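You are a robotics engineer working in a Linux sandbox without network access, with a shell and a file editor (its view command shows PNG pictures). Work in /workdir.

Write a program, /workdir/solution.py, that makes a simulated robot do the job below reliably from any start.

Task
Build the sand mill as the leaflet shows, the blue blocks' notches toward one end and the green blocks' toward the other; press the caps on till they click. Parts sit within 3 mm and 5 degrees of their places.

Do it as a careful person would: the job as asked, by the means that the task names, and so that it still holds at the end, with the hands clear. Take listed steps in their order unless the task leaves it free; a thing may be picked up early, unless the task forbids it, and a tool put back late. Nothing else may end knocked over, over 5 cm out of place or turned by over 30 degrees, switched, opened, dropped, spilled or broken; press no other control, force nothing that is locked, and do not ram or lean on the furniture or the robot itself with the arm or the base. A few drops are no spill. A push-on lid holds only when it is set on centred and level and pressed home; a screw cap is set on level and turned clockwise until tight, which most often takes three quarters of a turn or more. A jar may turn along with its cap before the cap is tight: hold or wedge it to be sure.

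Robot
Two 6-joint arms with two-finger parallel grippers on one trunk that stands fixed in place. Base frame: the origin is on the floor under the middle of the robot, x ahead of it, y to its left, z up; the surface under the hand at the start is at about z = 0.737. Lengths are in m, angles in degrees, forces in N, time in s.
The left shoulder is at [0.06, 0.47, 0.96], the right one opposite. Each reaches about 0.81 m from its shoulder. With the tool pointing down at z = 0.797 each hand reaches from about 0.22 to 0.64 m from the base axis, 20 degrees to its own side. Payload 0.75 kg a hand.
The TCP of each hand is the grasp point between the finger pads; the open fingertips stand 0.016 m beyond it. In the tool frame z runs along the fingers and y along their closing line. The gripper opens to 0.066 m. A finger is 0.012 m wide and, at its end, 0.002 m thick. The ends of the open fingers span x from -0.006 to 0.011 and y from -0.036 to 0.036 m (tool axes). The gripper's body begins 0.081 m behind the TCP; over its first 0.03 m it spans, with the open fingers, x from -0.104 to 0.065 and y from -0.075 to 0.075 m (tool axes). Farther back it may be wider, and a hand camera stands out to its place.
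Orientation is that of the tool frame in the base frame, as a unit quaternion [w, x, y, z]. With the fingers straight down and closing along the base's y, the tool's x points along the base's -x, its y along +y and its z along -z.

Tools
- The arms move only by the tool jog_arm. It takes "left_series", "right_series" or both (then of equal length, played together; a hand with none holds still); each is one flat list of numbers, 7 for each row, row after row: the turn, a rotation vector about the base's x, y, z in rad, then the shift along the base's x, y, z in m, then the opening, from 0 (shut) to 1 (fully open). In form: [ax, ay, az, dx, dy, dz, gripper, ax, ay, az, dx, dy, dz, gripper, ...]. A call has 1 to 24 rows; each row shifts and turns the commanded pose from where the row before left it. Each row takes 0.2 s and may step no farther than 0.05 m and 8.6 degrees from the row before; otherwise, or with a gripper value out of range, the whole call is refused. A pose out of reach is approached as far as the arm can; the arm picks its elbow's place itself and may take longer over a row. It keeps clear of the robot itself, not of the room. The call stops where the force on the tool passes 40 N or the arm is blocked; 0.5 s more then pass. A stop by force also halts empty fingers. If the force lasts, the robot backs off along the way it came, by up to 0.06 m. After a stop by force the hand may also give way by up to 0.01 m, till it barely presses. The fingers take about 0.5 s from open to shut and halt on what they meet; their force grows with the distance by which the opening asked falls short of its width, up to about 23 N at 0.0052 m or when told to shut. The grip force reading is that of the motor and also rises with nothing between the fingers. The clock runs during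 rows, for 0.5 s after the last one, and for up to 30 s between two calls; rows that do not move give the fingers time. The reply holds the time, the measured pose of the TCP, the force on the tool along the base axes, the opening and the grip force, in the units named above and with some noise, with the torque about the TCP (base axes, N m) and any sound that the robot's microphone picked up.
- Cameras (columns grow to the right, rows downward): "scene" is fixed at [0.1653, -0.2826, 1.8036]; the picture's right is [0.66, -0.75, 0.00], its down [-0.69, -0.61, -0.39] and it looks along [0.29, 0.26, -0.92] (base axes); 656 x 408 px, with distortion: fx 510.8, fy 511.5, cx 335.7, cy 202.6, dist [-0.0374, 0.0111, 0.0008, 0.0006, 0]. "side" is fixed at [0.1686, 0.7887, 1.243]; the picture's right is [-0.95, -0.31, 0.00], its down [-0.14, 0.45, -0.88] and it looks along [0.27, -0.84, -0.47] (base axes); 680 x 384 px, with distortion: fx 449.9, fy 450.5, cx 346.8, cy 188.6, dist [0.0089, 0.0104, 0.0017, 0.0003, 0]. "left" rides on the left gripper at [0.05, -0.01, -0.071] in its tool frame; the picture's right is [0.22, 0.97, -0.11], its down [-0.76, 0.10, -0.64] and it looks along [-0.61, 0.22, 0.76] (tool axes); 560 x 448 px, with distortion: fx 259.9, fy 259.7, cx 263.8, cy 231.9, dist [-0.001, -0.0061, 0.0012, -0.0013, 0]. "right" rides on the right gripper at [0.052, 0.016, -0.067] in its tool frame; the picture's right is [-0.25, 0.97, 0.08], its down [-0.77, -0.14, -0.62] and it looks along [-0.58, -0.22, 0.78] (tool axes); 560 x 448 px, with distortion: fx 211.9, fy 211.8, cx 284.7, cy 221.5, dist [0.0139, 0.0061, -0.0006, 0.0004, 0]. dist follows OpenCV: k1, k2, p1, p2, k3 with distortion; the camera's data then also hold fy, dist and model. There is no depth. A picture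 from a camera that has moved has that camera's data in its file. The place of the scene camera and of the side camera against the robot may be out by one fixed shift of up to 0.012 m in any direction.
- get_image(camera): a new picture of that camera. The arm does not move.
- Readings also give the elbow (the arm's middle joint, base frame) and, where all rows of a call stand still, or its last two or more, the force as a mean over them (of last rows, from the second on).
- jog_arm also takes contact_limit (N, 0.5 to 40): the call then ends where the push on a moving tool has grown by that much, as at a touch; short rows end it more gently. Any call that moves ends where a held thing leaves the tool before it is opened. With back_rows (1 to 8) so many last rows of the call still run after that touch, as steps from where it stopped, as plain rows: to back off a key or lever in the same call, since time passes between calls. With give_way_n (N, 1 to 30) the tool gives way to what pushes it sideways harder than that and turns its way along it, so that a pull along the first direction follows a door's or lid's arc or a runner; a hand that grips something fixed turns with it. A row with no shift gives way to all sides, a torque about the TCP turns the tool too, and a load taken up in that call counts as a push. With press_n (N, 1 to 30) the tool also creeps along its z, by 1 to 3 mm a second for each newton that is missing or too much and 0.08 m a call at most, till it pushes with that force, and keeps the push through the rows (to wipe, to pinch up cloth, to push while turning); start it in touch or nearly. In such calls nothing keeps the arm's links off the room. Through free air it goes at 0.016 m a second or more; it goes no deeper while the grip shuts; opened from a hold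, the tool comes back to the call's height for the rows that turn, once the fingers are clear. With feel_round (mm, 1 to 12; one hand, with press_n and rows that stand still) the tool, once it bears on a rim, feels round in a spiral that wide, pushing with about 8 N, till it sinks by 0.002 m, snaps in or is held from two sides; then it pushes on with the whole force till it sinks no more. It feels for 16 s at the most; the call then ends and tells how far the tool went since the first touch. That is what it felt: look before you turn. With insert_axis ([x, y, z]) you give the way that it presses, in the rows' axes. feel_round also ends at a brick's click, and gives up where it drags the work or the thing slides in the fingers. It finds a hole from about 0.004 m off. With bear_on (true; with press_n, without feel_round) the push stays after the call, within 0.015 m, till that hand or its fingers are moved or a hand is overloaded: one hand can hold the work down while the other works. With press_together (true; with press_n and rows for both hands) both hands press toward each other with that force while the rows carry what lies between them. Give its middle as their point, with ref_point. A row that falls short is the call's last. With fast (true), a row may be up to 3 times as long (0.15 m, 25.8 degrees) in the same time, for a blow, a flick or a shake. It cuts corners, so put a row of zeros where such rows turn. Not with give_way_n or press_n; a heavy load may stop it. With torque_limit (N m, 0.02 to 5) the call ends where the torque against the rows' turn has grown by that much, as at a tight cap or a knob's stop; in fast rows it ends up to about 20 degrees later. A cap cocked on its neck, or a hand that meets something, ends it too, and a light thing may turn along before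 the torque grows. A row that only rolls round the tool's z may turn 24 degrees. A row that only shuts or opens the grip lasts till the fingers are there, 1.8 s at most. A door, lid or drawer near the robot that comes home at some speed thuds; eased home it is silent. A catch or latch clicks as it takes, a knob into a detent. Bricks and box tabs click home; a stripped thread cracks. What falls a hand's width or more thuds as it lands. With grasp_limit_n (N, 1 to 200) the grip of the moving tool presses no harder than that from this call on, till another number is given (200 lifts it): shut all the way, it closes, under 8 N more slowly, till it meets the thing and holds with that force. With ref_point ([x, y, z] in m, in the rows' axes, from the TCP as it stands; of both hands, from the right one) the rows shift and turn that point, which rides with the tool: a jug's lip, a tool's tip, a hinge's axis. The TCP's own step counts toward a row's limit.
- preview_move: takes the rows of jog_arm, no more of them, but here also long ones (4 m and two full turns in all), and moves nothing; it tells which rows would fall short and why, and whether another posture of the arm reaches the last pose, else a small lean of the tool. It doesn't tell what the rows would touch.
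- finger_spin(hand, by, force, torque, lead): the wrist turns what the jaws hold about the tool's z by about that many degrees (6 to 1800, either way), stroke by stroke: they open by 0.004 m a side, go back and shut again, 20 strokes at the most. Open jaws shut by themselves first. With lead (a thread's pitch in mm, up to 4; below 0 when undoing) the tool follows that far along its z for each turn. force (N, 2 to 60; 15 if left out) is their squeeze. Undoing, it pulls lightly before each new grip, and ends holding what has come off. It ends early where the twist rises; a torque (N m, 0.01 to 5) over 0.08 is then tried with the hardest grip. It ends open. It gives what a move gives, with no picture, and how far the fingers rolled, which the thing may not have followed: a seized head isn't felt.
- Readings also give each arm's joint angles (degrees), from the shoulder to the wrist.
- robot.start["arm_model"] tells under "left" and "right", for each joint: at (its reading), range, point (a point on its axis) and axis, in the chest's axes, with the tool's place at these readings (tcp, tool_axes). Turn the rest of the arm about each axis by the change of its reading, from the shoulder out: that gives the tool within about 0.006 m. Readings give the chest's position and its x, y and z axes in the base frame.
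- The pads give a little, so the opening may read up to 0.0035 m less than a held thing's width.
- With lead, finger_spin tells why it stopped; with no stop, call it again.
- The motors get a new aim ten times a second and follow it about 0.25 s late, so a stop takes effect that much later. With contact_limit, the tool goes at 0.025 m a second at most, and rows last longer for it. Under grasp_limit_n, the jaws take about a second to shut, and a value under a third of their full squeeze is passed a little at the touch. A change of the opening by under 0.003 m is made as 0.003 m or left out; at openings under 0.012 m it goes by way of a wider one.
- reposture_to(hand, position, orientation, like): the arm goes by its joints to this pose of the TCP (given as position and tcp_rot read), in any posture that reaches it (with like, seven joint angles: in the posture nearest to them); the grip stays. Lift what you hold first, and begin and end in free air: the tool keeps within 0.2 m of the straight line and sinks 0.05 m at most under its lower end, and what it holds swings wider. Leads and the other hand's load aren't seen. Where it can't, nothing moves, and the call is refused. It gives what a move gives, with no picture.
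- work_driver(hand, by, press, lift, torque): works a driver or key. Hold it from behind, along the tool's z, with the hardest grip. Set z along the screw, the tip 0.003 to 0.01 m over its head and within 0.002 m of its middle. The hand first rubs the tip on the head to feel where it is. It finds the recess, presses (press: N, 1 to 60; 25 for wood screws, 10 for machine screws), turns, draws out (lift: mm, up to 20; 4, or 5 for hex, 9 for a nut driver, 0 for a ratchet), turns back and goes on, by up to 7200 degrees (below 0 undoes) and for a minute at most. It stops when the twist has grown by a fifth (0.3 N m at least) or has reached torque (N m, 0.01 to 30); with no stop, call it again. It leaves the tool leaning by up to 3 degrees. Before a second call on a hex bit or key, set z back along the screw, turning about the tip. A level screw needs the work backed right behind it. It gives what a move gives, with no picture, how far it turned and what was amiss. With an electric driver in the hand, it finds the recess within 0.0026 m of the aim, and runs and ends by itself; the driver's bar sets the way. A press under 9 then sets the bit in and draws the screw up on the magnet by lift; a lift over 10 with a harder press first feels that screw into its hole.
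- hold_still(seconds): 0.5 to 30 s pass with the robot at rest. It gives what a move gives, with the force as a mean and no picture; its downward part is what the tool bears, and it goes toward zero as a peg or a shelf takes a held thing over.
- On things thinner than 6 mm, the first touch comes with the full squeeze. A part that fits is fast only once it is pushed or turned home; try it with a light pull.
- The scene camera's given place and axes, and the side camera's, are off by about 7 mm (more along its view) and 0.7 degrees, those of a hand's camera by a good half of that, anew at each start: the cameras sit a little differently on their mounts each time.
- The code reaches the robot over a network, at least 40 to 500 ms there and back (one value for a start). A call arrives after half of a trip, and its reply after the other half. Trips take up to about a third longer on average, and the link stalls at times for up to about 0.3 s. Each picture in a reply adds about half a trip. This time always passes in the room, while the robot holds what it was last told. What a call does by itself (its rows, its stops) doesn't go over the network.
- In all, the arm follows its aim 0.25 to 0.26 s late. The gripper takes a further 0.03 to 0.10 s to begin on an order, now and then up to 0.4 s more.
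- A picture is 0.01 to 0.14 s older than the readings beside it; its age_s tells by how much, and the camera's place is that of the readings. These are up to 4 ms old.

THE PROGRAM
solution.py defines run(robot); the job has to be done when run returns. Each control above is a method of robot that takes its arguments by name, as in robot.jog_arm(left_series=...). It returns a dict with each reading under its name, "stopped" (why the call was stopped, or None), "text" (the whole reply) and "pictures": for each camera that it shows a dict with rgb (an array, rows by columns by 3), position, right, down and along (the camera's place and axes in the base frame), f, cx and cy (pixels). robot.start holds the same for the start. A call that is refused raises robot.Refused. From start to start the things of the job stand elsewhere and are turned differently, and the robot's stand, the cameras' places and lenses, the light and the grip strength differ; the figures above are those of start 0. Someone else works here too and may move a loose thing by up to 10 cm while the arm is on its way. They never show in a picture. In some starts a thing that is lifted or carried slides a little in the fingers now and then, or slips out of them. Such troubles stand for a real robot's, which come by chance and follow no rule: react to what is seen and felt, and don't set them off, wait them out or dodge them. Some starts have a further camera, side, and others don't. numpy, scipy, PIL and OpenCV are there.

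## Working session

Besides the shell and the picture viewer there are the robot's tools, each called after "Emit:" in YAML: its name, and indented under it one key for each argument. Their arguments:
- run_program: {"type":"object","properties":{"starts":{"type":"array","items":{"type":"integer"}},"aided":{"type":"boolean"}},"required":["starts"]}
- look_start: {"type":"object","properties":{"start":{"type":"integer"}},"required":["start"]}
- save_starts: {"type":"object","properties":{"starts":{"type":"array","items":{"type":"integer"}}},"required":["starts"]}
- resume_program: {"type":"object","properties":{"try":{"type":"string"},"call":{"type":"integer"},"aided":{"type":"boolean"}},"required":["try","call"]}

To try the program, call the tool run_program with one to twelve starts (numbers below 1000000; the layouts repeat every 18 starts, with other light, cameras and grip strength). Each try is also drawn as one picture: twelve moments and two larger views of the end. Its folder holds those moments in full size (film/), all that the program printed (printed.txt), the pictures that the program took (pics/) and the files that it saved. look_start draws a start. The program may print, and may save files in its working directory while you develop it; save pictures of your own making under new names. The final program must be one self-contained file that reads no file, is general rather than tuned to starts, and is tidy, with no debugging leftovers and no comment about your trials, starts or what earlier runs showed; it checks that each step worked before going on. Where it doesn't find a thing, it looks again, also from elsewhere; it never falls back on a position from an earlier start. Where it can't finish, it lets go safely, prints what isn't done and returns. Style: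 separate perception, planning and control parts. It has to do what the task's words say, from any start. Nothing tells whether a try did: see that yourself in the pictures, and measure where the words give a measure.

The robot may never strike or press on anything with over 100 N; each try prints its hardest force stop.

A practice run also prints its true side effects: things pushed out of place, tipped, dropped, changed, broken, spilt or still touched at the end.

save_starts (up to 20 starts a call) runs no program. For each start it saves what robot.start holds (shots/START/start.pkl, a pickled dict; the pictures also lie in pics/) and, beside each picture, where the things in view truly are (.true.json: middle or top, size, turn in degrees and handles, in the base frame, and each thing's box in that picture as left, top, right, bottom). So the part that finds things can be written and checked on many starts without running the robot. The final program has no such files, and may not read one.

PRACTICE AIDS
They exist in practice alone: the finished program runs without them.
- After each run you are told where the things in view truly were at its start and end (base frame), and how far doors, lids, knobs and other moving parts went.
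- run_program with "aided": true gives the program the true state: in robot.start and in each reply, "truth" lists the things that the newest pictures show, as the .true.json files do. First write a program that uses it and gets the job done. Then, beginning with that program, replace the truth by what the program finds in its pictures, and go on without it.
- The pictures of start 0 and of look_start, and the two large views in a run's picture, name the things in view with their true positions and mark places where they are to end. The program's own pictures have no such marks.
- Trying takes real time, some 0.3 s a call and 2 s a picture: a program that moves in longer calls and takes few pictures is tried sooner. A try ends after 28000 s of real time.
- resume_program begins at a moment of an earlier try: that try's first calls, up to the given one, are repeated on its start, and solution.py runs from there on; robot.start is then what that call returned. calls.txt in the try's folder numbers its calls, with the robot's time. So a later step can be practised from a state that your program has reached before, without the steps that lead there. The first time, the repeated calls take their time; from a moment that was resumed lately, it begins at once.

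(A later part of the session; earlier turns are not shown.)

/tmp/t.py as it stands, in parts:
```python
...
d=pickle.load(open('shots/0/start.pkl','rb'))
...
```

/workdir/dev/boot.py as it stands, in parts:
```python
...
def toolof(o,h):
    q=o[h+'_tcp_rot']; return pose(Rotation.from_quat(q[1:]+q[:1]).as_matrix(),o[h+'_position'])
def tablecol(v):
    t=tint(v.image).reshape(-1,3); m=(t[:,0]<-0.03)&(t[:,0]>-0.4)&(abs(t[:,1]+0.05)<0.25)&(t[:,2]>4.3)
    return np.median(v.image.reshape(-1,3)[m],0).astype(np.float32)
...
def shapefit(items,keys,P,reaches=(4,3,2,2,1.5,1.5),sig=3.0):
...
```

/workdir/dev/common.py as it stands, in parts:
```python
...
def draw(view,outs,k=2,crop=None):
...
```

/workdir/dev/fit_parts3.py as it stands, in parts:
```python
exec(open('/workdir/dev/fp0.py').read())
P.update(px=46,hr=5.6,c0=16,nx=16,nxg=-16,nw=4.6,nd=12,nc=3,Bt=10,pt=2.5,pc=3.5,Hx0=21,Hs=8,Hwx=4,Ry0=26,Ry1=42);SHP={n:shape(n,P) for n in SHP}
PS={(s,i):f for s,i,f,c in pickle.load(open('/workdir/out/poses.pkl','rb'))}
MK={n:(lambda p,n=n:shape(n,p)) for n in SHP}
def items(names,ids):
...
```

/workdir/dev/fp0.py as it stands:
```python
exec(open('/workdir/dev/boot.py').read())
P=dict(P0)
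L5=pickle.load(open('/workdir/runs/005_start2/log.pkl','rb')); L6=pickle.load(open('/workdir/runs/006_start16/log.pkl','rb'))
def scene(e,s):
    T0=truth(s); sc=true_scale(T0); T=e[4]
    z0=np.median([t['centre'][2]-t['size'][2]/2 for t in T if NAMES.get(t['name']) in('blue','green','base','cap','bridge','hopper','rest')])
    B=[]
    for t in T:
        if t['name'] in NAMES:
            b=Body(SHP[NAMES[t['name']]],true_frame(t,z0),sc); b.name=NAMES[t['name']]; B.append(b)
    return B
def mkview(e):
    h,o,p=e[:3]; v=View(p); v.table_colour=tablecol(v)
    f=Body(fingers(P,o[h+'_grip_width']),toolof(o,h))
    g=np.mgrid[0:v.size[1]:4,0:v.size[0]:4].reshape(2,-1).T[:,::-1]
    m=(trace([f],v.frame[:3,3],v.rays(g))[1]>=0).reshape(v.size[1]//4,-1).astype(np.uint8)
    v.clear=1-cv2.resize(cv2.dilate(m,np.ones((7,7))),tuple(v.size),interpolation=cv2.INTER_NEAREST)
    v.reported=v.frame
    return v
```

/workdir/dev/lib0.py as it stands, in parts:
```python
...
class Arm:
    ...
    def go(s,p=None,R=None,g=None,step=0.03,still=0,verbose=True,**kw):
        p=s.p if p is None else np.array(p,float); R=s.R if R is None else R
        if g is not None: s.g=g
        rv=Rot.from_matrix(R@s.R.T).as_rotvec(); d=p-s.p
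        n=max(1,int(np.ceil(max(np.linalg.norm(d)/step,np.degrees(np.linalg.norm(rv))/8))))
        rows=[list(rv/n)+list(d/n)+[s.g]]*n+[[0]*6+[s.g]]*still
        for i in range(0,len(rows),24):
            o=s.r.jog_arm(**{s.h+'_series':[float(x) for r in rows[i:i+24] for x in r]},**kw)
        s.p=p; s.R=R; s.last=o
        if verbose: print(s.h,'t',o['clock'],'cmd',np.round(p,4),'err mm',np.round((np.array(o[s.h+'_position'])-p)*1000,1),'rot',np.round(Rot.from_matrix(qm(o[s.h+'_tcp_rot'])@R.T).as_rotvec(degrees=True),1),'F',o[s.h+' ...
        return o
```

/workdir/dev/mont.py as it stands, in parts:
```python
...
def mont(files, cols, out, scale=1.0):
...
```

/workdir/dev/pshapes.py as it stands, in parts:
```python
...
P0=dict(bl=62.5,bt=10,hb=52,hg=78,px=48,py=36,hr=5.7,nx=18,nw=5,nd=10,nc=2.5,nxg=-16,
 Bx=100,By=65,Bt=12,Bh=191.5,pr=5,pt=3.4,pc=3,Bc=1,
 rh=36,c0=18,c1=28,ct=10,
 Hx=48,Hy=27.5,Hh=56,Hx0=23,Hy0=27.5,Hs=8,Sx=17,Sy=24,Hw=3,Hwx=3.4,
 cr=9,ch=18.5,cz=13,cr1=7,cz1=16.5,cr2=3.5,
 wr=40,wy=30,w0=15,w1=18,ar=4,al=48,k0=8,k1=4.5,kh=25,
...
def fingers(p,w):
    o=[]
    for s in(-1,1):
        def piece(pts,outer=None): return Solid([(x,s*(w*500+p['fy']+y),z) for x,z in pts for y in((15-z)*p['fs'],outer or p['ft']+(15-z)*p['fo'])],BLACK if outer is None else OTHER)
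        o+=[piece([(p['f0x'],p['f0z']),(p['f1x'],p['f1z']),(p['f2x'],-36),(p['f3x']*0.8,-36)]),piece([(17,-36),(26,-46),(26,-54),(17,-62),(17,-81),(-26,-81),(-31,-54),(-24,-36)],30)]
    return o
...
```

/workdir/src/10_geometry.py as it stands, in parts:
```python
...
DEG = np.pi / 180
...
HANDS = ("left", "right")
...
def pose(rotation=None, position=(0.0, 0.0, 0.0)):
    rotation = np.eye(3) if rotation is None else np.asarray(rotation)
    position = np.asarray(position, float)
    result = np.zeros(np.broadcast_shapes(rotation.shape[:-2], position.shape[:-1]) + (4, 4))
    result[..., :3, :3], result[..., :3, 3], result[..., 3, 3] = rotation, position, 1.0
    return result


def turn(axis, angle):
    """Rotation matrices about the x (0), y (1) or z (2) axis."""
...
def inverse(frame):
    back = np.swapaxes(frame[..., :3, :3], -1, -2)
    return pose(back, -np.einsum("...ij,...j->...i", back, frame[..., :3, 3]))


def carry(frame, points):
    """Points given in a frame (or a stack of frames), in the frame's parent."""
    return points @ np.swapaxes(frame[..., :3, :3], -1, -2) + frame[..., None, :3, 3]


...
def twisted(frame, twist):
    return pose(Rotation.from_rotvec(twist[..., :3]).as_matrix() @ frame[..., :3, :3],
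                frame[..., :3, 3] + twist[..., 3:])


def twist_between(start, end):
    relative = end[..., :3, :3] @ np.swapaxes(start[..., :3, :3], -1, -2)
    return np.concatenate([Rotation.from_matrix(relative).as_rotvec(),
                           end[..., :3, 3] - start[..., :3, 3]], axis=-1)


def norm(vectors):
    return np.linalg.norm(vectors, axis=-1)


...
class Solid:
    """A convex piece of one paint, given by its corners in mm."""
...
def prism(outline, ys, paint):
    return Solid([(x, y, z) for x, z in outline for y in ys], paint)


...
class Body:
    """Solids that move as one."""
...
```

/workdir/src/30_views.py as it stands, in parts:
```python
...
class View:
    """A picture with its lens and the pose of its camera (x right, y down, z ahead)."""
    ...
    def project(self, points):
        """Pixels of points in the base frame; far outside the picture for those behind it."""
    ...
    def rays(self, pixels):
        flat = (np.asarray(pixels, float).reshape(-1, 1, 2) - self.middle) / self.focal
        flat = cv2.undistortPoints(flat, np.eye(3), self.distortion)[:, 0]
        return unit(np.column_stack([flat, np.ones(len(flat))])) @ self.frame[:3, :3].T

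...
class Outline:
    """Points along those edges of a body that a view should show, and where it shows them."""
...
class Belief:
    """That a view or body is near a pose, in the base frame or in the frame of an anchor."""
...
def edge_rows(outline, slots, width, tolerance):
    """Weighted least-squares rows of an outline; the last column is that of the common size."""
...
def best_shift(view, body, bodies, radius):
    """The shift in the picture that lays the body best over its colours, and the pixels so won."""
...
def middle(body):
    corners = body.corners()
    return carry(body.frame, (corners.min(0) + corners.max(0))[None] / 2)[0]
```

View /workdir/out/a.png

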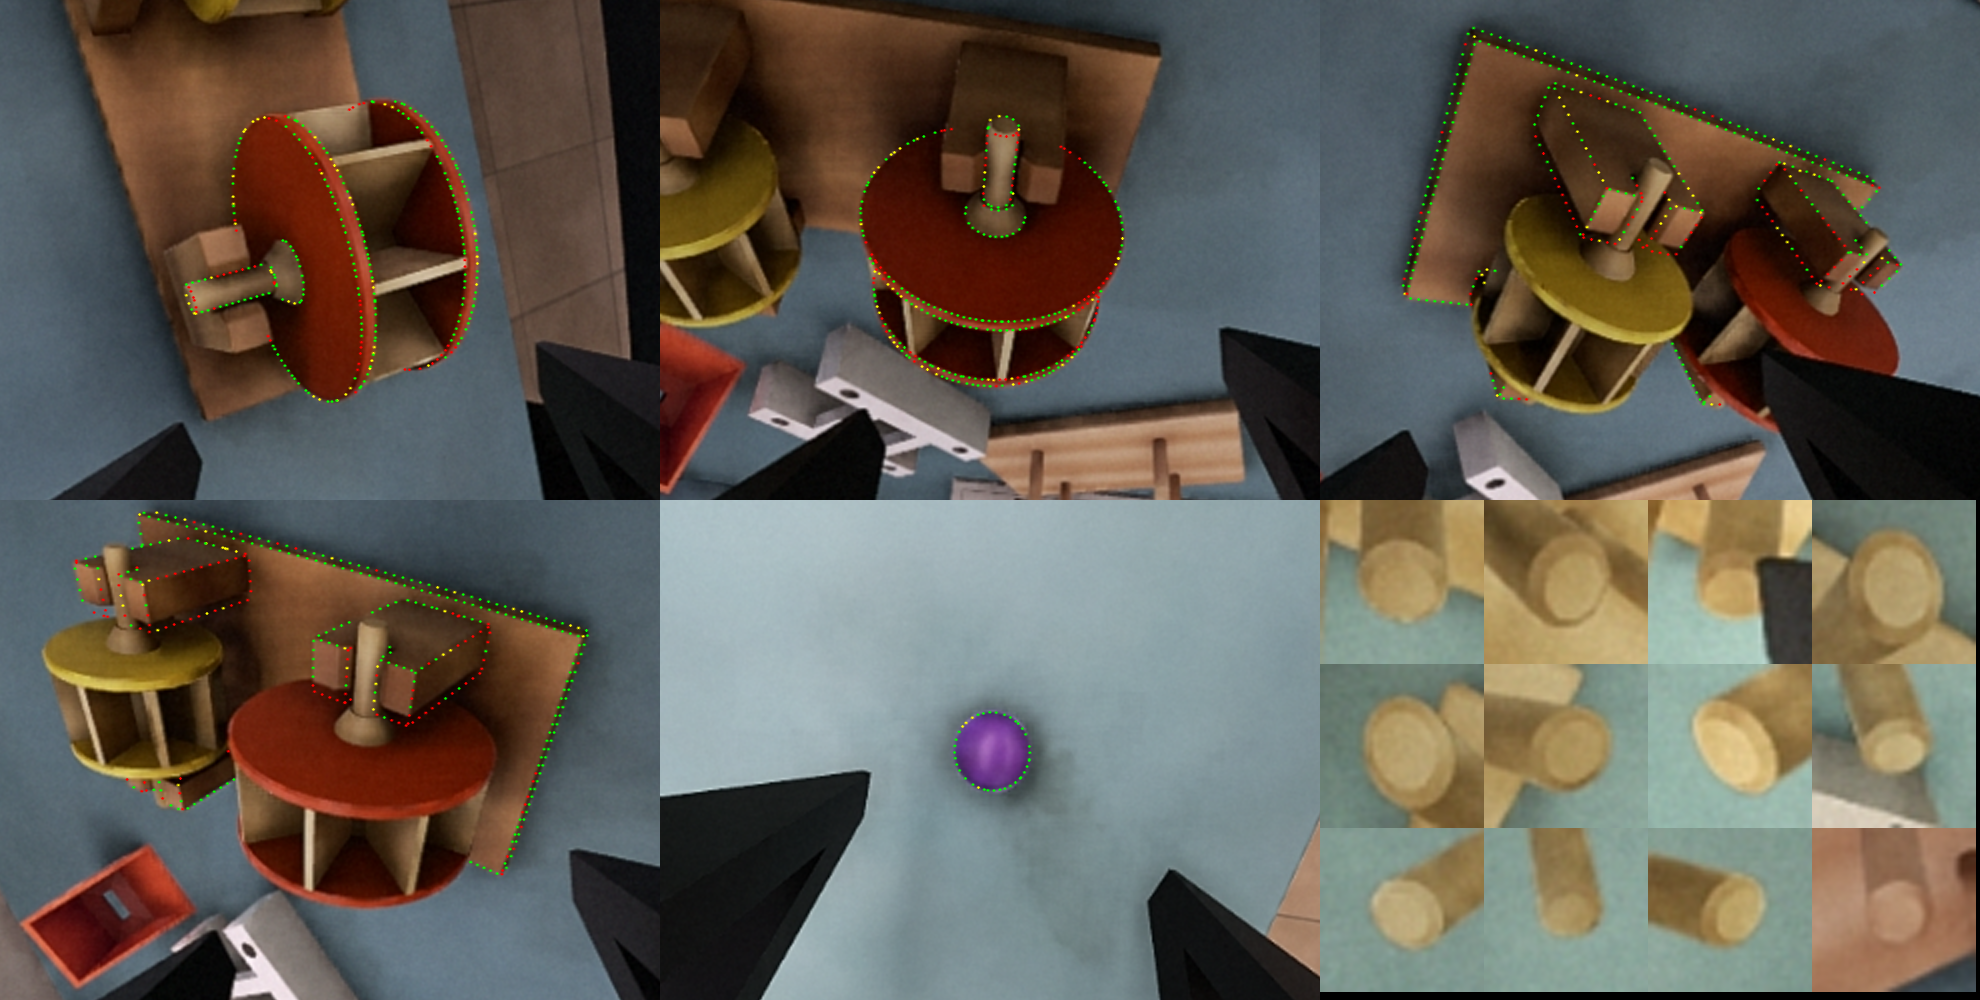

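```bash
cd /workdir && export OMP_NUM_THREADS=1 OPENBLAS_NUM_THREADS=1 && cat >> dev/pshapes.py <<'E'
P0.update(px=46,hr=5.6,c0=16,nx=16,nxg=-16,nw=4.6,nd=12,nc=3,Bt=10,pt=3.6,pc=2.5,Hx0=21,Hs=10,Hh=56.3,Hwx=4,Sx=14,Sy=24,w0=14,k0=9.2,k1=5.2,kh=25,Rt=8,Rr=-46,Rl=50,Ru=16,Ry0=30,Ry1=42,Rn=4.6)
E
cat > dev/armerr.py <<'E'
exec(open('/workdir/dev/fp0.py').read())
PS={(s,i):f for s,i,f,c in pickle.load(open('/workdir/out/poses.pkl','rb'))}
SH={'left':np.array([0.06,0.47,0.96]),'right':np.array([0.06,-0.47,0.96])}
def chain(h,q):
    F=[pose(turn(2,q[0]),SH[h])]
    for ax,off,a in((1,(0,0,0),q[1]),(1,(0.05955,0,0.3),q[2]),(2,(0,0,0.2),q[3]),(1,(0,0,0.1),q[4]),(2,(0,0,0.07),q[5])): F.append(F[-1]@pose(turn(ax,a),off))
    return F,F[-1]@pose(None,(0,0,0.1297))
AX=[2,1,1,2,1,2]
def joints(o,h):
    q=np.array(o[h+'_joint angles'])*DEG; s=-1 if h=='left' else 1
    return np.array([s*q[0],q[1],q[3],s*q[4],q[5],s*q[6]])
def gravity(F):
    M=[(1,0.79,(0.02,0,0.2)),(2,0.32,(0,0,0.1)),(3,0.41,(0,0,0.05)),(4,0.3,(0,0,0.045)),(5,0.6,(-0.01,0,0.03))]
    return np.array([sum(np.cross(carry(F[k],np.array([c]))[0]-F[j][:3,3],[0,0,-9.81*m])@F[j][:3,AX[j]] for k,m,c in M if k>=j) for j in range(6)])
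D=[]
for s,L,ids in((2,L5,[i for i in range(3,35) if i not in(14,15)]),):
  for i in ids:
    e=L[i]; h=e[0]; v=mkview(e); B=scene(e,s); v.frame=PS[s,i]
    B2=[b for b in B if b.name not in('hopper',) or i<14]
    outs=fit([(v,b) for b in B2],B,[Belief(v,3*DEG,10*MM)],(6,4,3,2,2))
    A=np.vstack([edge_rows(o,{v:slice(0,6)},7,1)[0][:,:6] for o in outs if len(o.points)]); sd=np.sqrt(np.diag(np.linalg.inv(A.T@A)))*U
    q=joints(e[1],h); F,T=chain(h,q); tool=toolof(e[1],h)
    Ttrue=v.frame@inverse(inverse(tool)@v.reported)
    J=np.array([np.r_[f[:3,a],np.cross(f[:3,a],T[:3,3]-f[:3,3])] for f,a in zip(F,AX)]).T
    print(i,(q/DEG).round(0),'tau',gravity(F)[1:].round(1),'dq',np.linalg.solve(J,twist_between(tool,Ttrue))/DEG,'sd',sd[:3].max().round(2),sd[3:].max().round(2))
    D.append((h,q,inverse(T)@v.reported,v.frame,sd,gravity(F)))
def res(x,mode):
    r=[]
    for h,q,X,C,sd,tau in D:
        dq=x[:6]*DEG
        if mode>0: dq=dq+x[12:18]*tau*DEG
        if mode>1: dq=dq+x[18:24]*np.tanh(tau/0.05)*DEG
        T=chain(h,q+dq)[1]@twisted(X,x[6:12]/U)
        if mode>2: T=twisted(pose(),x[24:30]/U)@T
        r.append(twist_between(T,C)*U/np.hypot(sd*2,[.1]*3+[.5]*3))
    return np.r_[np.ravel(r),x/np.r_[[3]*6,[.3]*3,[4]*3,[3]*6,[1]*6,[1]*3,[5]*3]]
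for mode in range(4):
    r=least_squares(res,np.zeros(30),args=(mode,),loss='soft_l1'); print(mode,r.x.reshape(-1,6)[:2+mode]); e=r.fun[:-30].reshape(-1,6)*np.array([np.hypot(d[4]*2,[.1]*3+[.5]*3) for d in D]); print('rms',np.sqrt((e**2).mean(0)))
E
python3 dev/armerr.py
```

```text
3 [11. 46. 63.  6. 84. -6.] tau [ 9.   3.7 -0.1 -0.1  0. ] dq [ 0.66 -4.67  7.97 -1.51 -6.54  2.42] sd 0.11 0.27
4 [ 15.  17. 121. -16.  13.  18.] tau [ 6.   3.   0.   0.4 -0. ] dq [ 0.3  -2.03  3.91 -1.39 -4.5   3.32] sd 0.05 0.12
5 [ -4.  26. 109.  52.  45. -69.] tau [ 6.8  3.  -0.3 -0.1  0. ] dq [-0.06 -2.3   4.21 -0.13 -4.58  0.55] sd 0.06 0.13
6 [ -3.  49.  66.  31.  86. -49.] tau [ 8.9  3.4 -0.4 -0.2  0. ] dq [-0.25 -4.    7.06 -1.57 -6.    0.76] sd 0.05 0.11
7 [ 28.  33.  91. -31.  60.  40.] tau [ 7.7  3.3  0.3 -0.1 -0. ] dq [ 1.08 -2.83  4.72 -0.88 -3.98  4.02] sd 0.06 0.14
8 [ 24.  62.  38. -18. 106.  10.] tau [ 9.8  3.6  0.2 -0.3 -0. ] dq [ 0.78 -7.07 13.06  0.06 -8.15  4.72] sd 0.07 0.18
9 [  19.   62.   35.   -7.  111. -124.] tau [ 9.7  3.6  0.  -0.4  0. ] dq [-0.14 -2.82  5.1  -0.28 -5.44  2.49] sd 0.04 0.1
10 [-6. 55. 47.  6. 93. -5.] tau [ 9.6  3.8 -0.1 -0.1  0. ] dq [ 0.05 -5.82 10.49 -1.17 -7.51  1.51] sd 0.12 0.25
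11 [-10.  21. 113.  38.  21. -43.] tau [ 6.5  3.2 -0.1  0.2  0. ] dq [-0.53 -1.85  3.99  3.58 -4.13 -2.73] sd 0.06 0.13
12 [-21.  36.  88.  43.  62. -70.] tau [ 8.   3.3 -0.4 -0.1  0. ] dq [-1.01 -1.87  4.13 -0.05 -3.83 -0.25] sd 0.05 0.1
13 [-15.  66.  29.  25. 108. -64.] tau [ 9.9  3.7 -0.3 -0.2  0. ] dq [-0.73 -7.07 13.99 -2.07 -8.92 -1.84] sd 0.05 0.12
16 [   4.   62.   34.  -12.  107. -152.] tau [ 9.7  3.6  0.1 -0.3  0. ] dq [-0.2  -1.86  3.54  0.01 -4.52  2.75] sd 0.07 0.37
17 [ 29.  15. 106.   5.  72.  -7.] tau [ 6.   3.3 -0.1 -0.1  0. ] dq [ 0.99 -2.35  2.78 -1.06 -2.68  3.48] sd 0.05 0.2
18 [ 54. -10. 144. -43.  36.  61.] tau [ 3.1  3.1  0.2  0.  -0. ] dq [ 2.56 -2.13  1.98  0.22 -1.19  4.04] sd 0.04 0.14
19 [ 12. -13. 150.  51.  32. -70.] tau [ 2.6  3.  -0.2  0.   0. ] dq [-0.51 -2.34  2.39 -1.32 -2.15  2.8 ] sd 0.03 0.09
20 [  5.  13. 119.  35.  68. -58.] tau [ 5.3  2.8 -0.3 -0.3  0. ] dq [-0.69 -2.27  3.15 -0.89 -3.09  1.52] sd 0.03 0.09
21 [ 56.  17. 110. -27.  74.  42.] tau [ 5.9  3.   0.3 -0.2 -0. ] dq [ 1.78 -1.76  2.09  0.27 -1.94  3.61] sd 0.04 0.14
22 [ 42.  31.  88. -10.  93.  27.] tau [ 7.4  3.1  0.1 -0.3 -0. ] dq [ 1.78 -1.7   2.46 -0.6  -2.17  3.98] sd 0.05 0.18
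23 [ 30.  38.  79.   4. 102. -68.] tau [ 7.9  3.1 -0.1 -0.4  0. ] dq [-0.17 -2.19  2.96 -0.94 -3.83  2.07] sd 0.06 0.2
24 [ 13.  10. 116.   6.  68.  -9.] tau [ 5.3  3.1 -0.1 -0.1  0. ] dq [ 0.34 -2.85  3.07 -0.93 -2.74  2.76] sd 0.07 0.22
25 [ 28. -23. 157. -30.  21.  39.] tau [ 1.8  3.2  0.1  0.3 -0. ] dq [ 1.83 -3.55  2.71 -0.8  -1.21  4.14] sd 0.05 0.15
26 [-13. -11. 149.  50.  44. -90.] tau [ 2.7  2.8 -0.3 -0.2  0. ] dq [-1.67 -2.44  2.35 -1.85 -2.15  1.91] sd 0.05 0.15
27 [ -6.  11. 121.  27.  70. -78.] tau [ 5.1  2.8 -0.3 -0.3  0. ] dq [-1.3  -1.64  2.44 -1.13 -2.96  1.12] sd 0.04 0.15
28 [ 43.   3. 130. -31.  59.  53.] tau [ 4.3  2.8  0.3 -0.2 -0. ] dq [ 2.27 -2.31  2.4   0.12 -1.67  4.  ] sd 0.07 0.18
29 [ 28.  15. 111. -12.  75.  50.] tau [ 5.7  3.   0.1 -0.2 -0. ] dq [ 1.68 -2.31  2.76 -0.18 -2.65  3.78] sd 0.09 0.25
30 [  3.  13. 114.  13.  73. 104.] tau [ 5.4  2.9 -0.1 -0.3 -0. ] dq [ 1.72 -1.46  1.11 -0.46 -2.47  3.35] sd 0.12 0.37
31 [ 30.  44.  34.   7. 105.  12.] tau [ 9.1  3.9 -0.1  0.   0. ] dq [ 0.46 -6.06 10.69 -0.61 -6.81  2.33] sd 0.07 0.35
32 [ 45.  18.  83. -16.  68.  20.] tau [ 7.1  4.1  0.2  0.2 -0. ] dq [ 0.6  -2.26  2.84 -0.08 -2.58  2.98] sd 0.07 0.32
33 [ 24.  13.  92.  18.  60. -22.] tau [ 6.6  4.1 -0.2  0.2  0. ] dq [ 0.21 -2.47  3.36 -0.52 -3.2   2.61] sd 0.08 0.33
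34 [ 14.  31.  67.  31.  86. -34.] tau [ 8.2  3.9 -0.4 -0.   0. ] dq [-0.19 -3.43  5.81 -0.6  -4.55  1.21] sd 0.05 0.21
0 [[ 0.42 -0.66  1.1  -0.44 -2.99  2.6 ]
 [ 0.33  0.03  0.03 11.1   0.   -2.77]]
rms [0.38 0.32 0.26 4.14 2.29 2.31]
1 [[ 0.4  -1.31  1.67 -0.42 -2.9   2.6 ]
 [ 0.33 -0.08  0.02 10.    0.04 -2.68]
 [ 0.    0.07 -0.12  0.94  0.23  0.58]]
rms [0.36 0.4  0.23 3.82 2.29 1.69]
2 [[ 0.4  -1.17  1.49 -0.44 -2.9   2.61]
 [ 0.32 -0.07  0.02 10.11  0.1  -2.65]
 [-0.    0.07 -0.12  0.41  0.5  -0.02]
 [ 0.   -0.12  0.15  0.14 -0.07  0.06]]
rms [0.36 0.4  0.22 3.84 2.27 1.71]
3 [[ 1.53  0.38 -0.54 -0.67 -2.71  2.47]
 [ 0.33  0.02  0.04  7.27 -1.15 -1.11]
 [ 0.   -0.05  0.11 -0.35 -0.11  0.04]
 [-0.    0.04 -0.06  0.15  0.02  0.1 ]
 [ 0.11  0.29 -1.35 -4.05  2.89  4.26]]
rms [0.4  0.29 0.21 1.02 1.04 0.78]
```

```bash
cd /workdir && export OMP_NUM_THREADS=1 OPENBLAS_NUM_THREADS=1 && python3 - <<'E'
s=open('/workdir/dev/armerr.py').read()
s=s[:s.index("def res(")].replace("    print(i,","    0 and print(i,").replace("sd,gravity(F)))","sd,gravity(F),np.sign(q-joints(L[i-1][1],h)),twist_between(T,tool)*U))")
s+='''
print('fk vs reading',np.std([d[7] for d in D],0),np.mean([d[7] for d in D],0))
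def res(x,mode):
    r=[]
    for h,q,X,C,sd,tau,dr,_ in D:
        dq=x[:6]*DEG
        if 's' in mode: dq=dq+x[12:18]*tau*DEG
        if 'b' in mode: dq=dq+x[18:24]*dr*DEG
        if 'g' in mode: dq=dq+(x[30:36]*np.sin(q)+x[36:42]*np.cos(q))*DEG
        T=chain(h,q+dq)[1]@twisted(X,x[6:12]/U)
        T=twisted(pose(),x[24:30]/U)@T
        if 'w' in mode: T=twisted(T@inverse(X),x[42:48]/U)@X
        r.append(twist_between(T,C)*U/np.hypot(sd*2,[.05]*3+[.3]*3))
    return np.r_[np.ravel(r),x/np.r_[[3]*6,[.3]*3,[4]*3,[1]*6,[1]*6,[1]*3,[5]*3,[1]*12,[2]*6]]
for mode in ('','s','b','g','w','sb','sg','sbg'):
    r=least_squares(res,np.zeros(48),args=(mode,),loss='soft_l1'); print(mode,round(r.cost)); 
    if len(mode)>2: print(r.x.reshape(-1,6))
    e=r.fun[:-48].reshape(-1,6)*np.array([np.hypot(d[4]*2,[.05]*3+[.3]*3) for d in D]); print('rms',np.sqrt((e**2).mean(0)),'mad',np.median(abs(e),0)*1.48)
'''
open('/workdir/dev/armerr2.py','w').write(s)
E
python3 dev/armerr2.py
```

```text
fk vs reading [0.06 0.07 0.06 0.19 0.18 0.26] [ 0.03 -0.02 -0.03  0.02  0.1  -0.03]
 236
rms [0.4  0.32 0.24 1.06 1.   0.76] mad [0.19 0.27 0.13 0.97 0.65 0.71]
s 227
rms [0.4  0.3  0.23 1.03 1.04 0.78] mad [0.18 0.29 0.15 0.95 0.55 0.57]
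b 233
rms [0.4  0.32 0.23 1.04 1.   0.75] mad [0.24 0.25 0.11 1.02 0.73 0.7 ]
g 211
rms [0.4  0.28 0.17 0.82 1.05 0.82] mad [0.2  0.26 0.15 0.46 0.56 0.69]
w 230
rms [0.38 0.31 0.23 0.99 0.92 0.74] mad [0.19 0.28 0.17 1.15 0.6  0.8 ]
sb 223
rms [0.39 0.3  0.22 1.02 1.03 0.75] mad [0.19 0.28 0.12 0.89 0.64 0.61]
sg 210
rms [0.4  0.29 0.17 0.82 1.05 0.8 ] mad [0.18 0.28 0.14 0.46 0.55 0.68]
sbg 207
[[ 1.28  0.39 -0.27 -0.34 -2.69  2.37]
 [ 0.35  0.01  0.04  7.43 -1.01 -1.85]
 [ 0.   -0.   -0.05 -0.21 -0.06  1.52]
 [-0.02  0.03  0.03 -0.03 -0.01 -0.04]
 [ 0.1   0.34 -1.55 -4.05  2.37  4.27]
 [-0.2  -0.36 -0.03 -0.17 -0.06 -0.11]
 [ 0.56  0.11  0.09 -0.33 -0.12  0.07]
 [ 0.    0.    0.    0.    0.    0.  ]]
rms [0.4  0.28 0.16 0.82 1.03 0.77] mad [0.18 0.28 0.15 0.38 0.55 0.64]
```

```bash
cd /workdir && export OMP_NUM_THREADS=1 OPENBLAS_NUM_THREADS=1 && cat > /tmp/a.py <<'E'
exec(open('/workdir/dev/boot.py').read())
L=pickle.load(open('/workdir/runs/006_start16/log.pkl','rb'))
ims=[(255*(L[i][2]['rgb'][:,:,::-1]/255.)**0.5).astype(np.uint8) for i in range(22,30)]
mont(ims,4,'/workdir/out/a.png',0.9)
E
python3 /tmp/a.py; tail -30 solution.py | head -5; tail -5 runs/006_start16/calls.txt | cut -c1-250
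```

```text
        if best is None: print('skip',tag,eye); return
        a.go(best[1],best[2],still=2,verbose=False); s.snap(a,tag)
def run(robot):
    E=Ex(robot); L,R=E.L,E.R
    R.go([0.33,-0.33,1.05],DOWN)
63 114.7 s get_image
64 118.3 s jog_arm
65 118.7 s get_image
66 121.8 s jog_arm
67 122.2 s get_image
```

View /workdir/out/a.png

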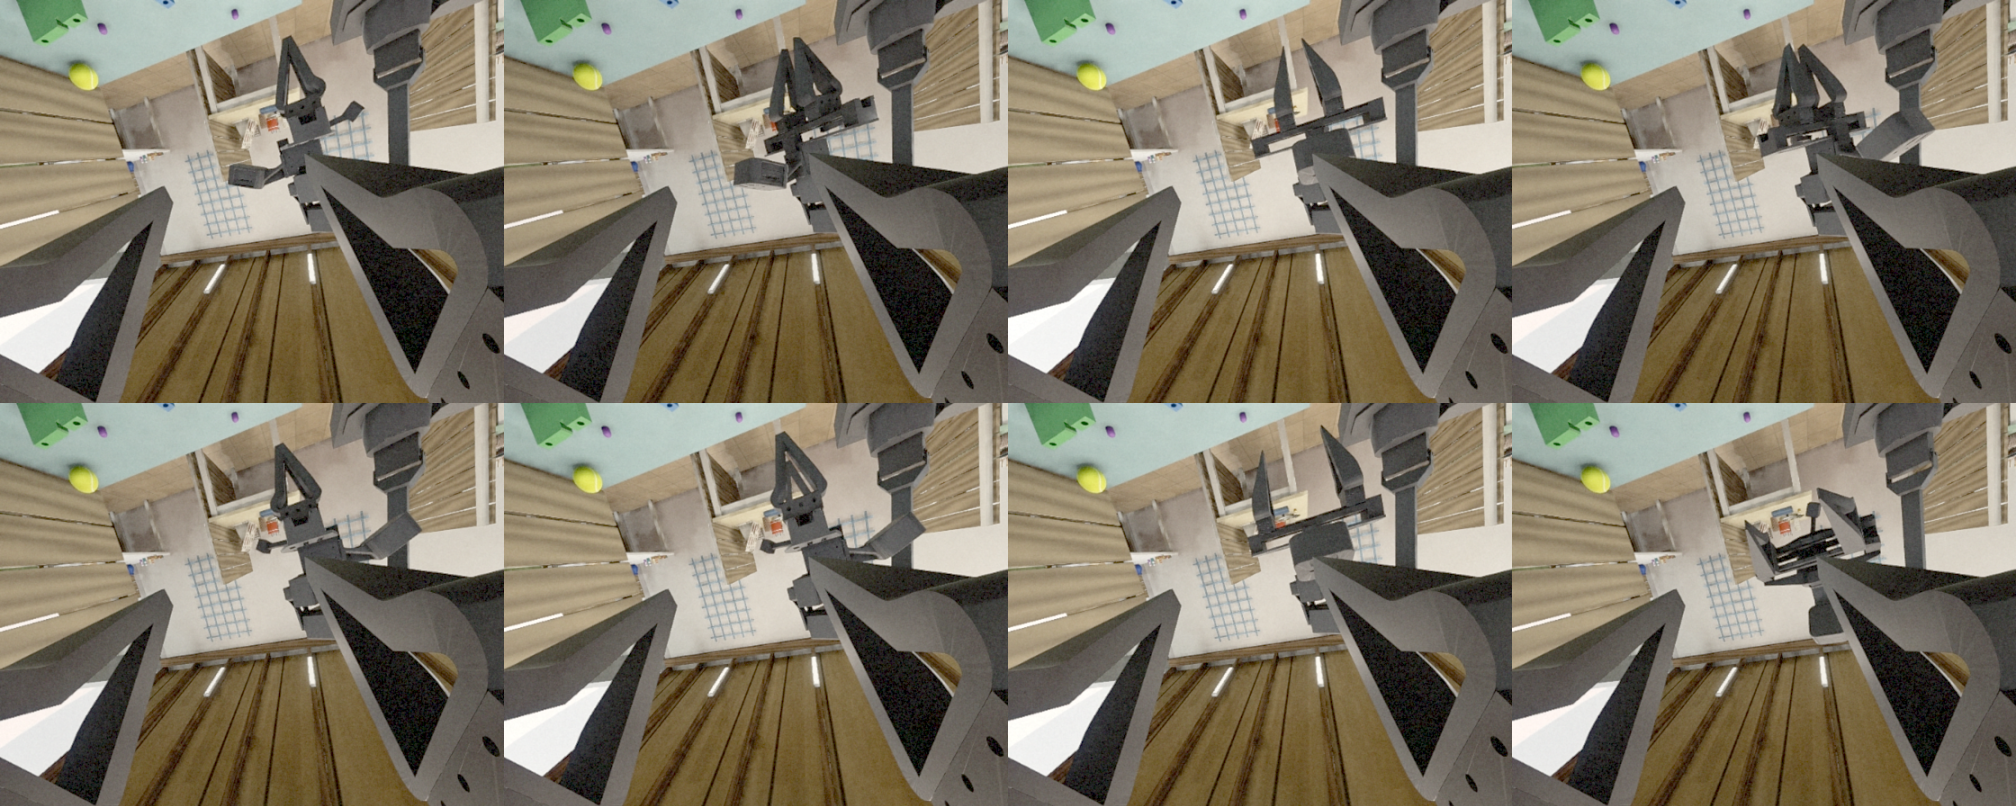

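```bash
cd /workdir && export OMP_NUM_THREADS=1 OPENBLAS_NUM_THREADS=1 && cat > dev/fit_hand.py <<'E'
exec(open('/workdir/dev/fp0.py').read())
e=L6[0]; X=inverse(toolof(e[1],'left'))@View(e[2]).frame; print(X[:3,3]*1000)
P.update(rx0=-31,rx1=31,rz0=-81,rz1=-101,ry=75,cs=9,cx=X[0,3]*1000,cy=X[1,3]*1000,cz2=X[2,3]*1000)
def hand(p):
    cube=np.array(list(itertools.product((-p['cs'],p['cs']),(-p['cs'],p['cs']),(-16,-1))))@X[:3,:3].T+[p['cx'],p['cy'],p['cz2']]
    return fingers(p,0.066)+[box((p['rx0'],p['rx1']),(-p['ry'],p['ry']),(p['rz1'],p['rz0']),BLACK),Solid(cube,BLACK),prism([(-93,-96),(-104,-116),(-64,-136),(-54,-116)],(-22,22),BLACK)]
old=Outline.search
def s2(self,r): old(self,r); self.quality=self.quality*(self.paints.min(0)<0)
Outline.search=s2
it=[]
tc=tablecol(View(L6[18][2]))
for i in range(22,30):
    e=L6[i]; v=mkview(e); v.table_colour=tc; b=Body(hand(P),toolof(e[1],'left'))
    if e[1]['left_grip_width']<0.06: continue
    sh,g=best_shift(v,b,[b],30); c=v.project(middle(b)); r=v.rays([c,c+sh]); v.frame=twisted(v.frame,np.r_[np.cross(r[1],r[0]),0,0,0])
    bel=[Belief(v,3*DEG,12*MM)]; fit([(v,b)],[b],bel,(8,6,4,3)); it.append((v,b,[b],hand,bel))
outs=shapefit(it,'rx0 rx1 rz0 rz1 ry cs cx cy cz2'.split(),P,sig=2)
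ims=[]
for o in outs:
    o.view.image=255*(o.view.image/255)**0.5; ims.append(draw(o.view,[o],3,(220,220)))
mont(ims[:6],3,'/workdir/out/a.png',1)
E
python3 dev/fit_hand.py
```

```text
[ 51.   -19.24 -70.07]
{'rx0': (-28.518, 0.52), 'rx1': (31.901, 0.65), 'rz0': (-81.89, 0.79), 'rz1': (-103.522, 1.07), 'ry': (75.888, 0.57), 'cs': (8.382, 0.44), 'cx': (np.float64(49.493), 0.86), 'cy': (np.float64(-18.639), 1.14), 'cz2': (np.float64(-67.636), 1.11)} 0.49
```

View /workdir/out/a.png

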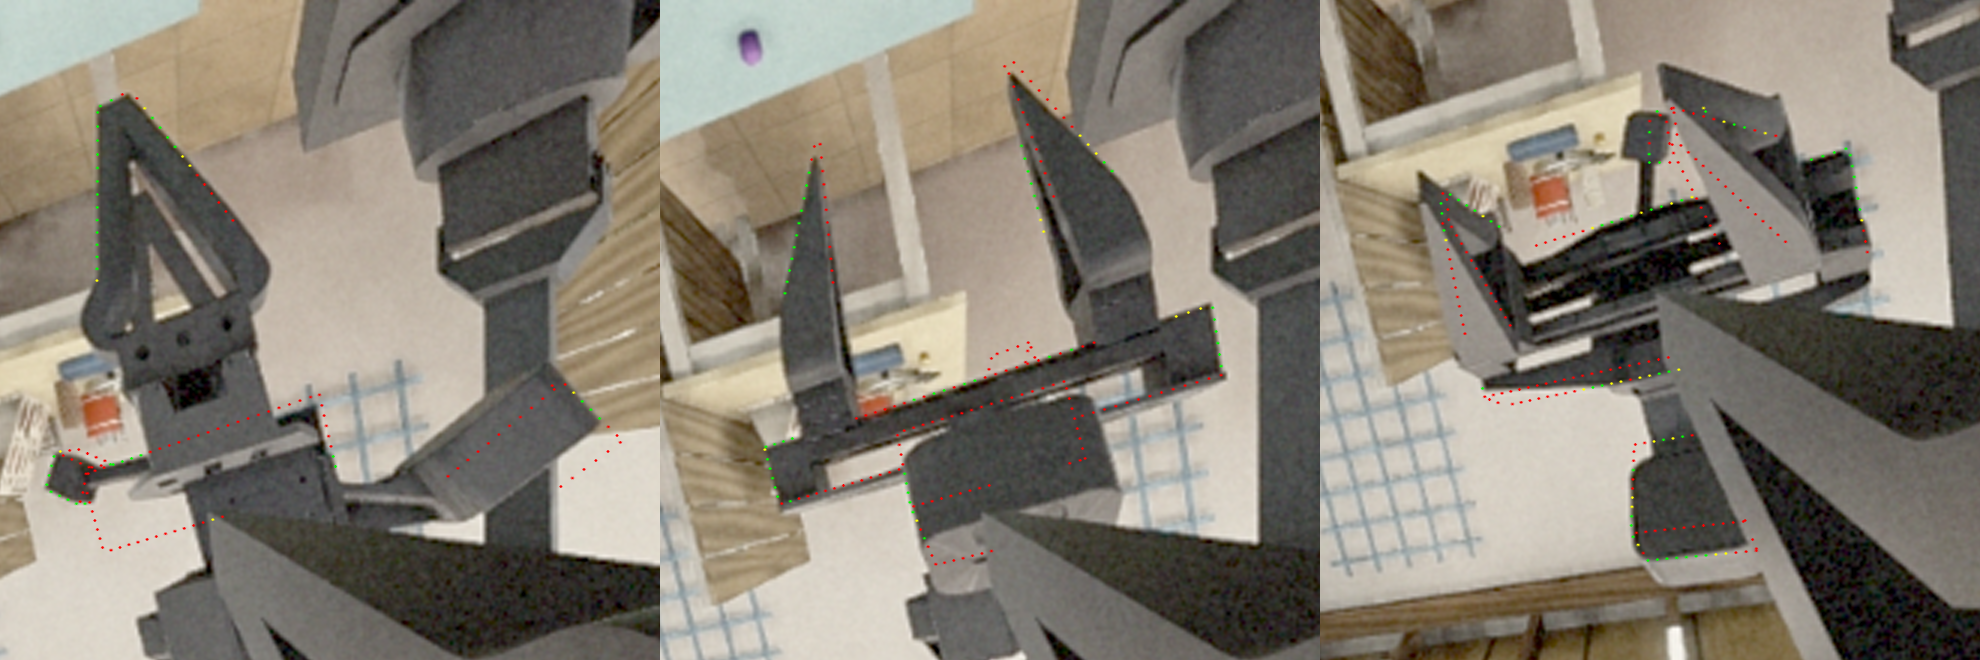

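```bash
cd /workdir && cat > src/40_kinematics.py <<'E'


# =====================================================================================
# Planning: the arms' kinematics
# =====================================================================================

JOINT_AXES = (2, 1, 1, 2, 1, 2)
JOINT_LINKS = np.array([(0, 0, 0), (0, 0, 0), (0.05955, 0, 0.3), (0, 0, 0.2), (0, 0, 0.1), (0, 0, 0.1997)])
JOINT_LOW = np.array([-170, -95, 24, -165, -100, -170]) * DEG
JOINT_HIGH = np.array([170, 67, 168, 165, 121, 170]) * DEG
LINK_MASSES = np.array([0.0, 0.8, 0.3, 0.4, 0.3, 0.6])
LINK_CENTRES = np.array([(0, 0, 0), (0.02, 0, 0.2), (0, 0, 0.1), (0, 0, 0.05), (0, 0, 0.045), (-0.01, 0, -0.1)])


def link_frames(shoulder, angles):
    """The frame after each joint; the last is the tool's."""
    frames = [shoulder]
    for joint, (axis, link) in enumerate(zip(JOINT_AXES, JOINT_LINKS)):
        frames.append(frames[-1] @ pose(turn(axis, angles[..., joint]), link))
    return frames[1:]


def jacobian(frames, point):
    axes = np.array([frame[:3, axis] for frame, axis in zip(frames, JOINT_AXES)])
    return np.hstack([axes, np.cross(axes, point - np.array(frames)[:, :3, 3])]).T


def solve_joints(shoulder, tool, bend):
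    """Joint angles of tool poses with the wrist bent down (+1) or up (-1); NaN out of reach."""
    local = inverse(shoulder) @ tool
    wrist = local[..., :3, 3] - JOINT_LINKS[5, 2] * local[..., :3, 2]
    upper, fore = norm(JOINT_LINKS[2]), JOINT_LINKS[3:5, 2].sum()
    crook = np.arctan2(JOINT_LINKS[2, 0], JOINT_LINKS[2, 2])
    cosine = (norm(wrist) ** 2 - upper ** 2 - fore ** 2) / (2 * upper * fore)
    elbow = np.where(abs(cosine) < 1, np.arccos(cosine.clip(-1, 1)), np.nan)
    waist = np.arctan2(wrist[..., 1], wrist[..., 0])
    lean = (np.arctan2(norm(wrist[..., :2]), wrist[..., 2])
            - np.arctan2(fore * np.sin(elbow), upper + fore * np.cos(elbow)))
    rest = np.swapaxes(turn(2, waist) @ turn(1, lean + elbow), -1, -2) @ local[..., :3, :3]
    return np.stack([waist, lean - crook, elbow + crook,
                     np.arctan2(bend * rest[..., 1, 2], bend * rest[..., 0, 2]),
                     bend * np.arccos(rest[..., 2, 2].clip(-1, 1)),
                     np.arctan2(bend * rest[..., 2, 1], -bend * rest[..., 2, 0])], -1)
E
cat > dev/exp_fric.py <<'E'
import pickle
SH={'left':pose(None,[0.06,0.47,0.96]),'right':pose(None,[0.06,-0.47,0.96])}
def joints(o,h):
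    q=np.array(o[h+'_joint angles'])*DEG; s=-1 if h=='left' else 1
    return np.array([s*q[0],q[1],q[3],s*q[4],q[5],s*q[6]])
def run(robot):
    rng=np.random.default_rng(0); log=[]
    Q={h:joints(robot.start,h) for h in HANDS}; G=[1.0]
    log.append(('start',dict(Q),{k:v for k,v in robot.start.items() if k!='pictures'}))
    def go(T,tag,n=None,still=0,**kw):
        if n is None: n=int(max(max(abs(T[h]-Q[h]).max()/(4*DEG),abs(T[h]-Q[h]).sum()/(8*DEG)) for h in T))+1
        R={}
        for h in T:
            F=link_frames(SH[h],np.linspace(Q[h],T[h],n+1))[-1]; r=np.vstack([twist_between(F[:-1],F[1:]),np.zeros((still,6))]); R[h]=np.column_stack([r,np.full(len(r),G[0])]); Q[h]=T[h]
        for i in range(0,n+still,24): o=robot.jog_arm(**{h+'_series':R[h][i:i+24].ravel().tolist() for h in R},**kw)
        o.pop('truth',None); log.append((tag,dict(Q),o))
        if o['stopped'] or kw: print(tag,o['text'])
        return o
    def sample(h):
        while True:
            q=np.array([rng.uniform(-10,35)*(1 if h=='right' else -1),rng.uniform(-15,50),rng.uniform(40,130),rng.uniform(-70,70),rng.uniform(-50,105),rng.uniform(-90,90)])*DEG
            F=link_frames(SH[h],q); p=F[-1][:3,3]
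            if 0.99<p[2]<1.12 and 0.3<p[0]<0.62 and abs(p[1])>0.17 and F[4][2,3]>1.05 and abs(q[4])>15*DEG: return q
    for k in range(24):
        go({h:sample(h) for h in HANDS},'big')
        if k%4==0:
            for j in range(3): go(dict(Q),'hold',1,2+4*j)
        for j in range(2): go({h:Q[h]+rng.choice([-1,1],6)*np.array([1.5,1.5,1.5,4,3,4])*DEG for h in HANDS},'mid',4,2)
    for sg in (1,-1):
        for j in range(20): go({h:Q[h]+sg*np.array([.1,.1,.1,.2,.15,.2])*DEG for h in HANDS},'small',1,2)
    DOWN=np.diag([-1.,1,-1])
    def at(z): return {'left':solve_joints(SH['left'],pose(DOWN,[0.5,0.48,z]),1)}
    G[0]=0.0; go(at(1.0),'x'); go(at(0.78),'pre',None,2)
    def rel(d,tag,n=1,**kw):
        o=robot.jog_arm(left_series=[0,0,0,0,0,d/n,0]*n,**kw); o.pop('truth',None); log.append((tag,dict(Q),o)); print(tag,d,kw,o['clock'],o['left_position'],o['left_tcp_rot'],o['left_force'],o['stopped'],o['text'][:200].split('clock')[0])
    rel(0.0,'zero',3); rel(0.02,'up',2); rel(-0.02,'down',2)
    for lim in (3,8):
        rel(-0.06,'contact',12,contact_limit=lim); rel(0,'zero',3); rel(0.04,'up',2); rel(-0.02,'down',2)
    rel(0,'press',15,press_n=8); rel(0,'zero',3); rel(0.04,'up',2); rel(-0.02,'down',2)
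    rel(0.02,'up',4,contact_limit=3); rel(-0.01,'down',4,contact_limit=3)
    pickle.dump(log,open('log.pkl','wb'))
E
cat src/10_geometry.py src/40_kinematics.py dev/exp_fric.py > solution.py
```

```text
(no output)
```

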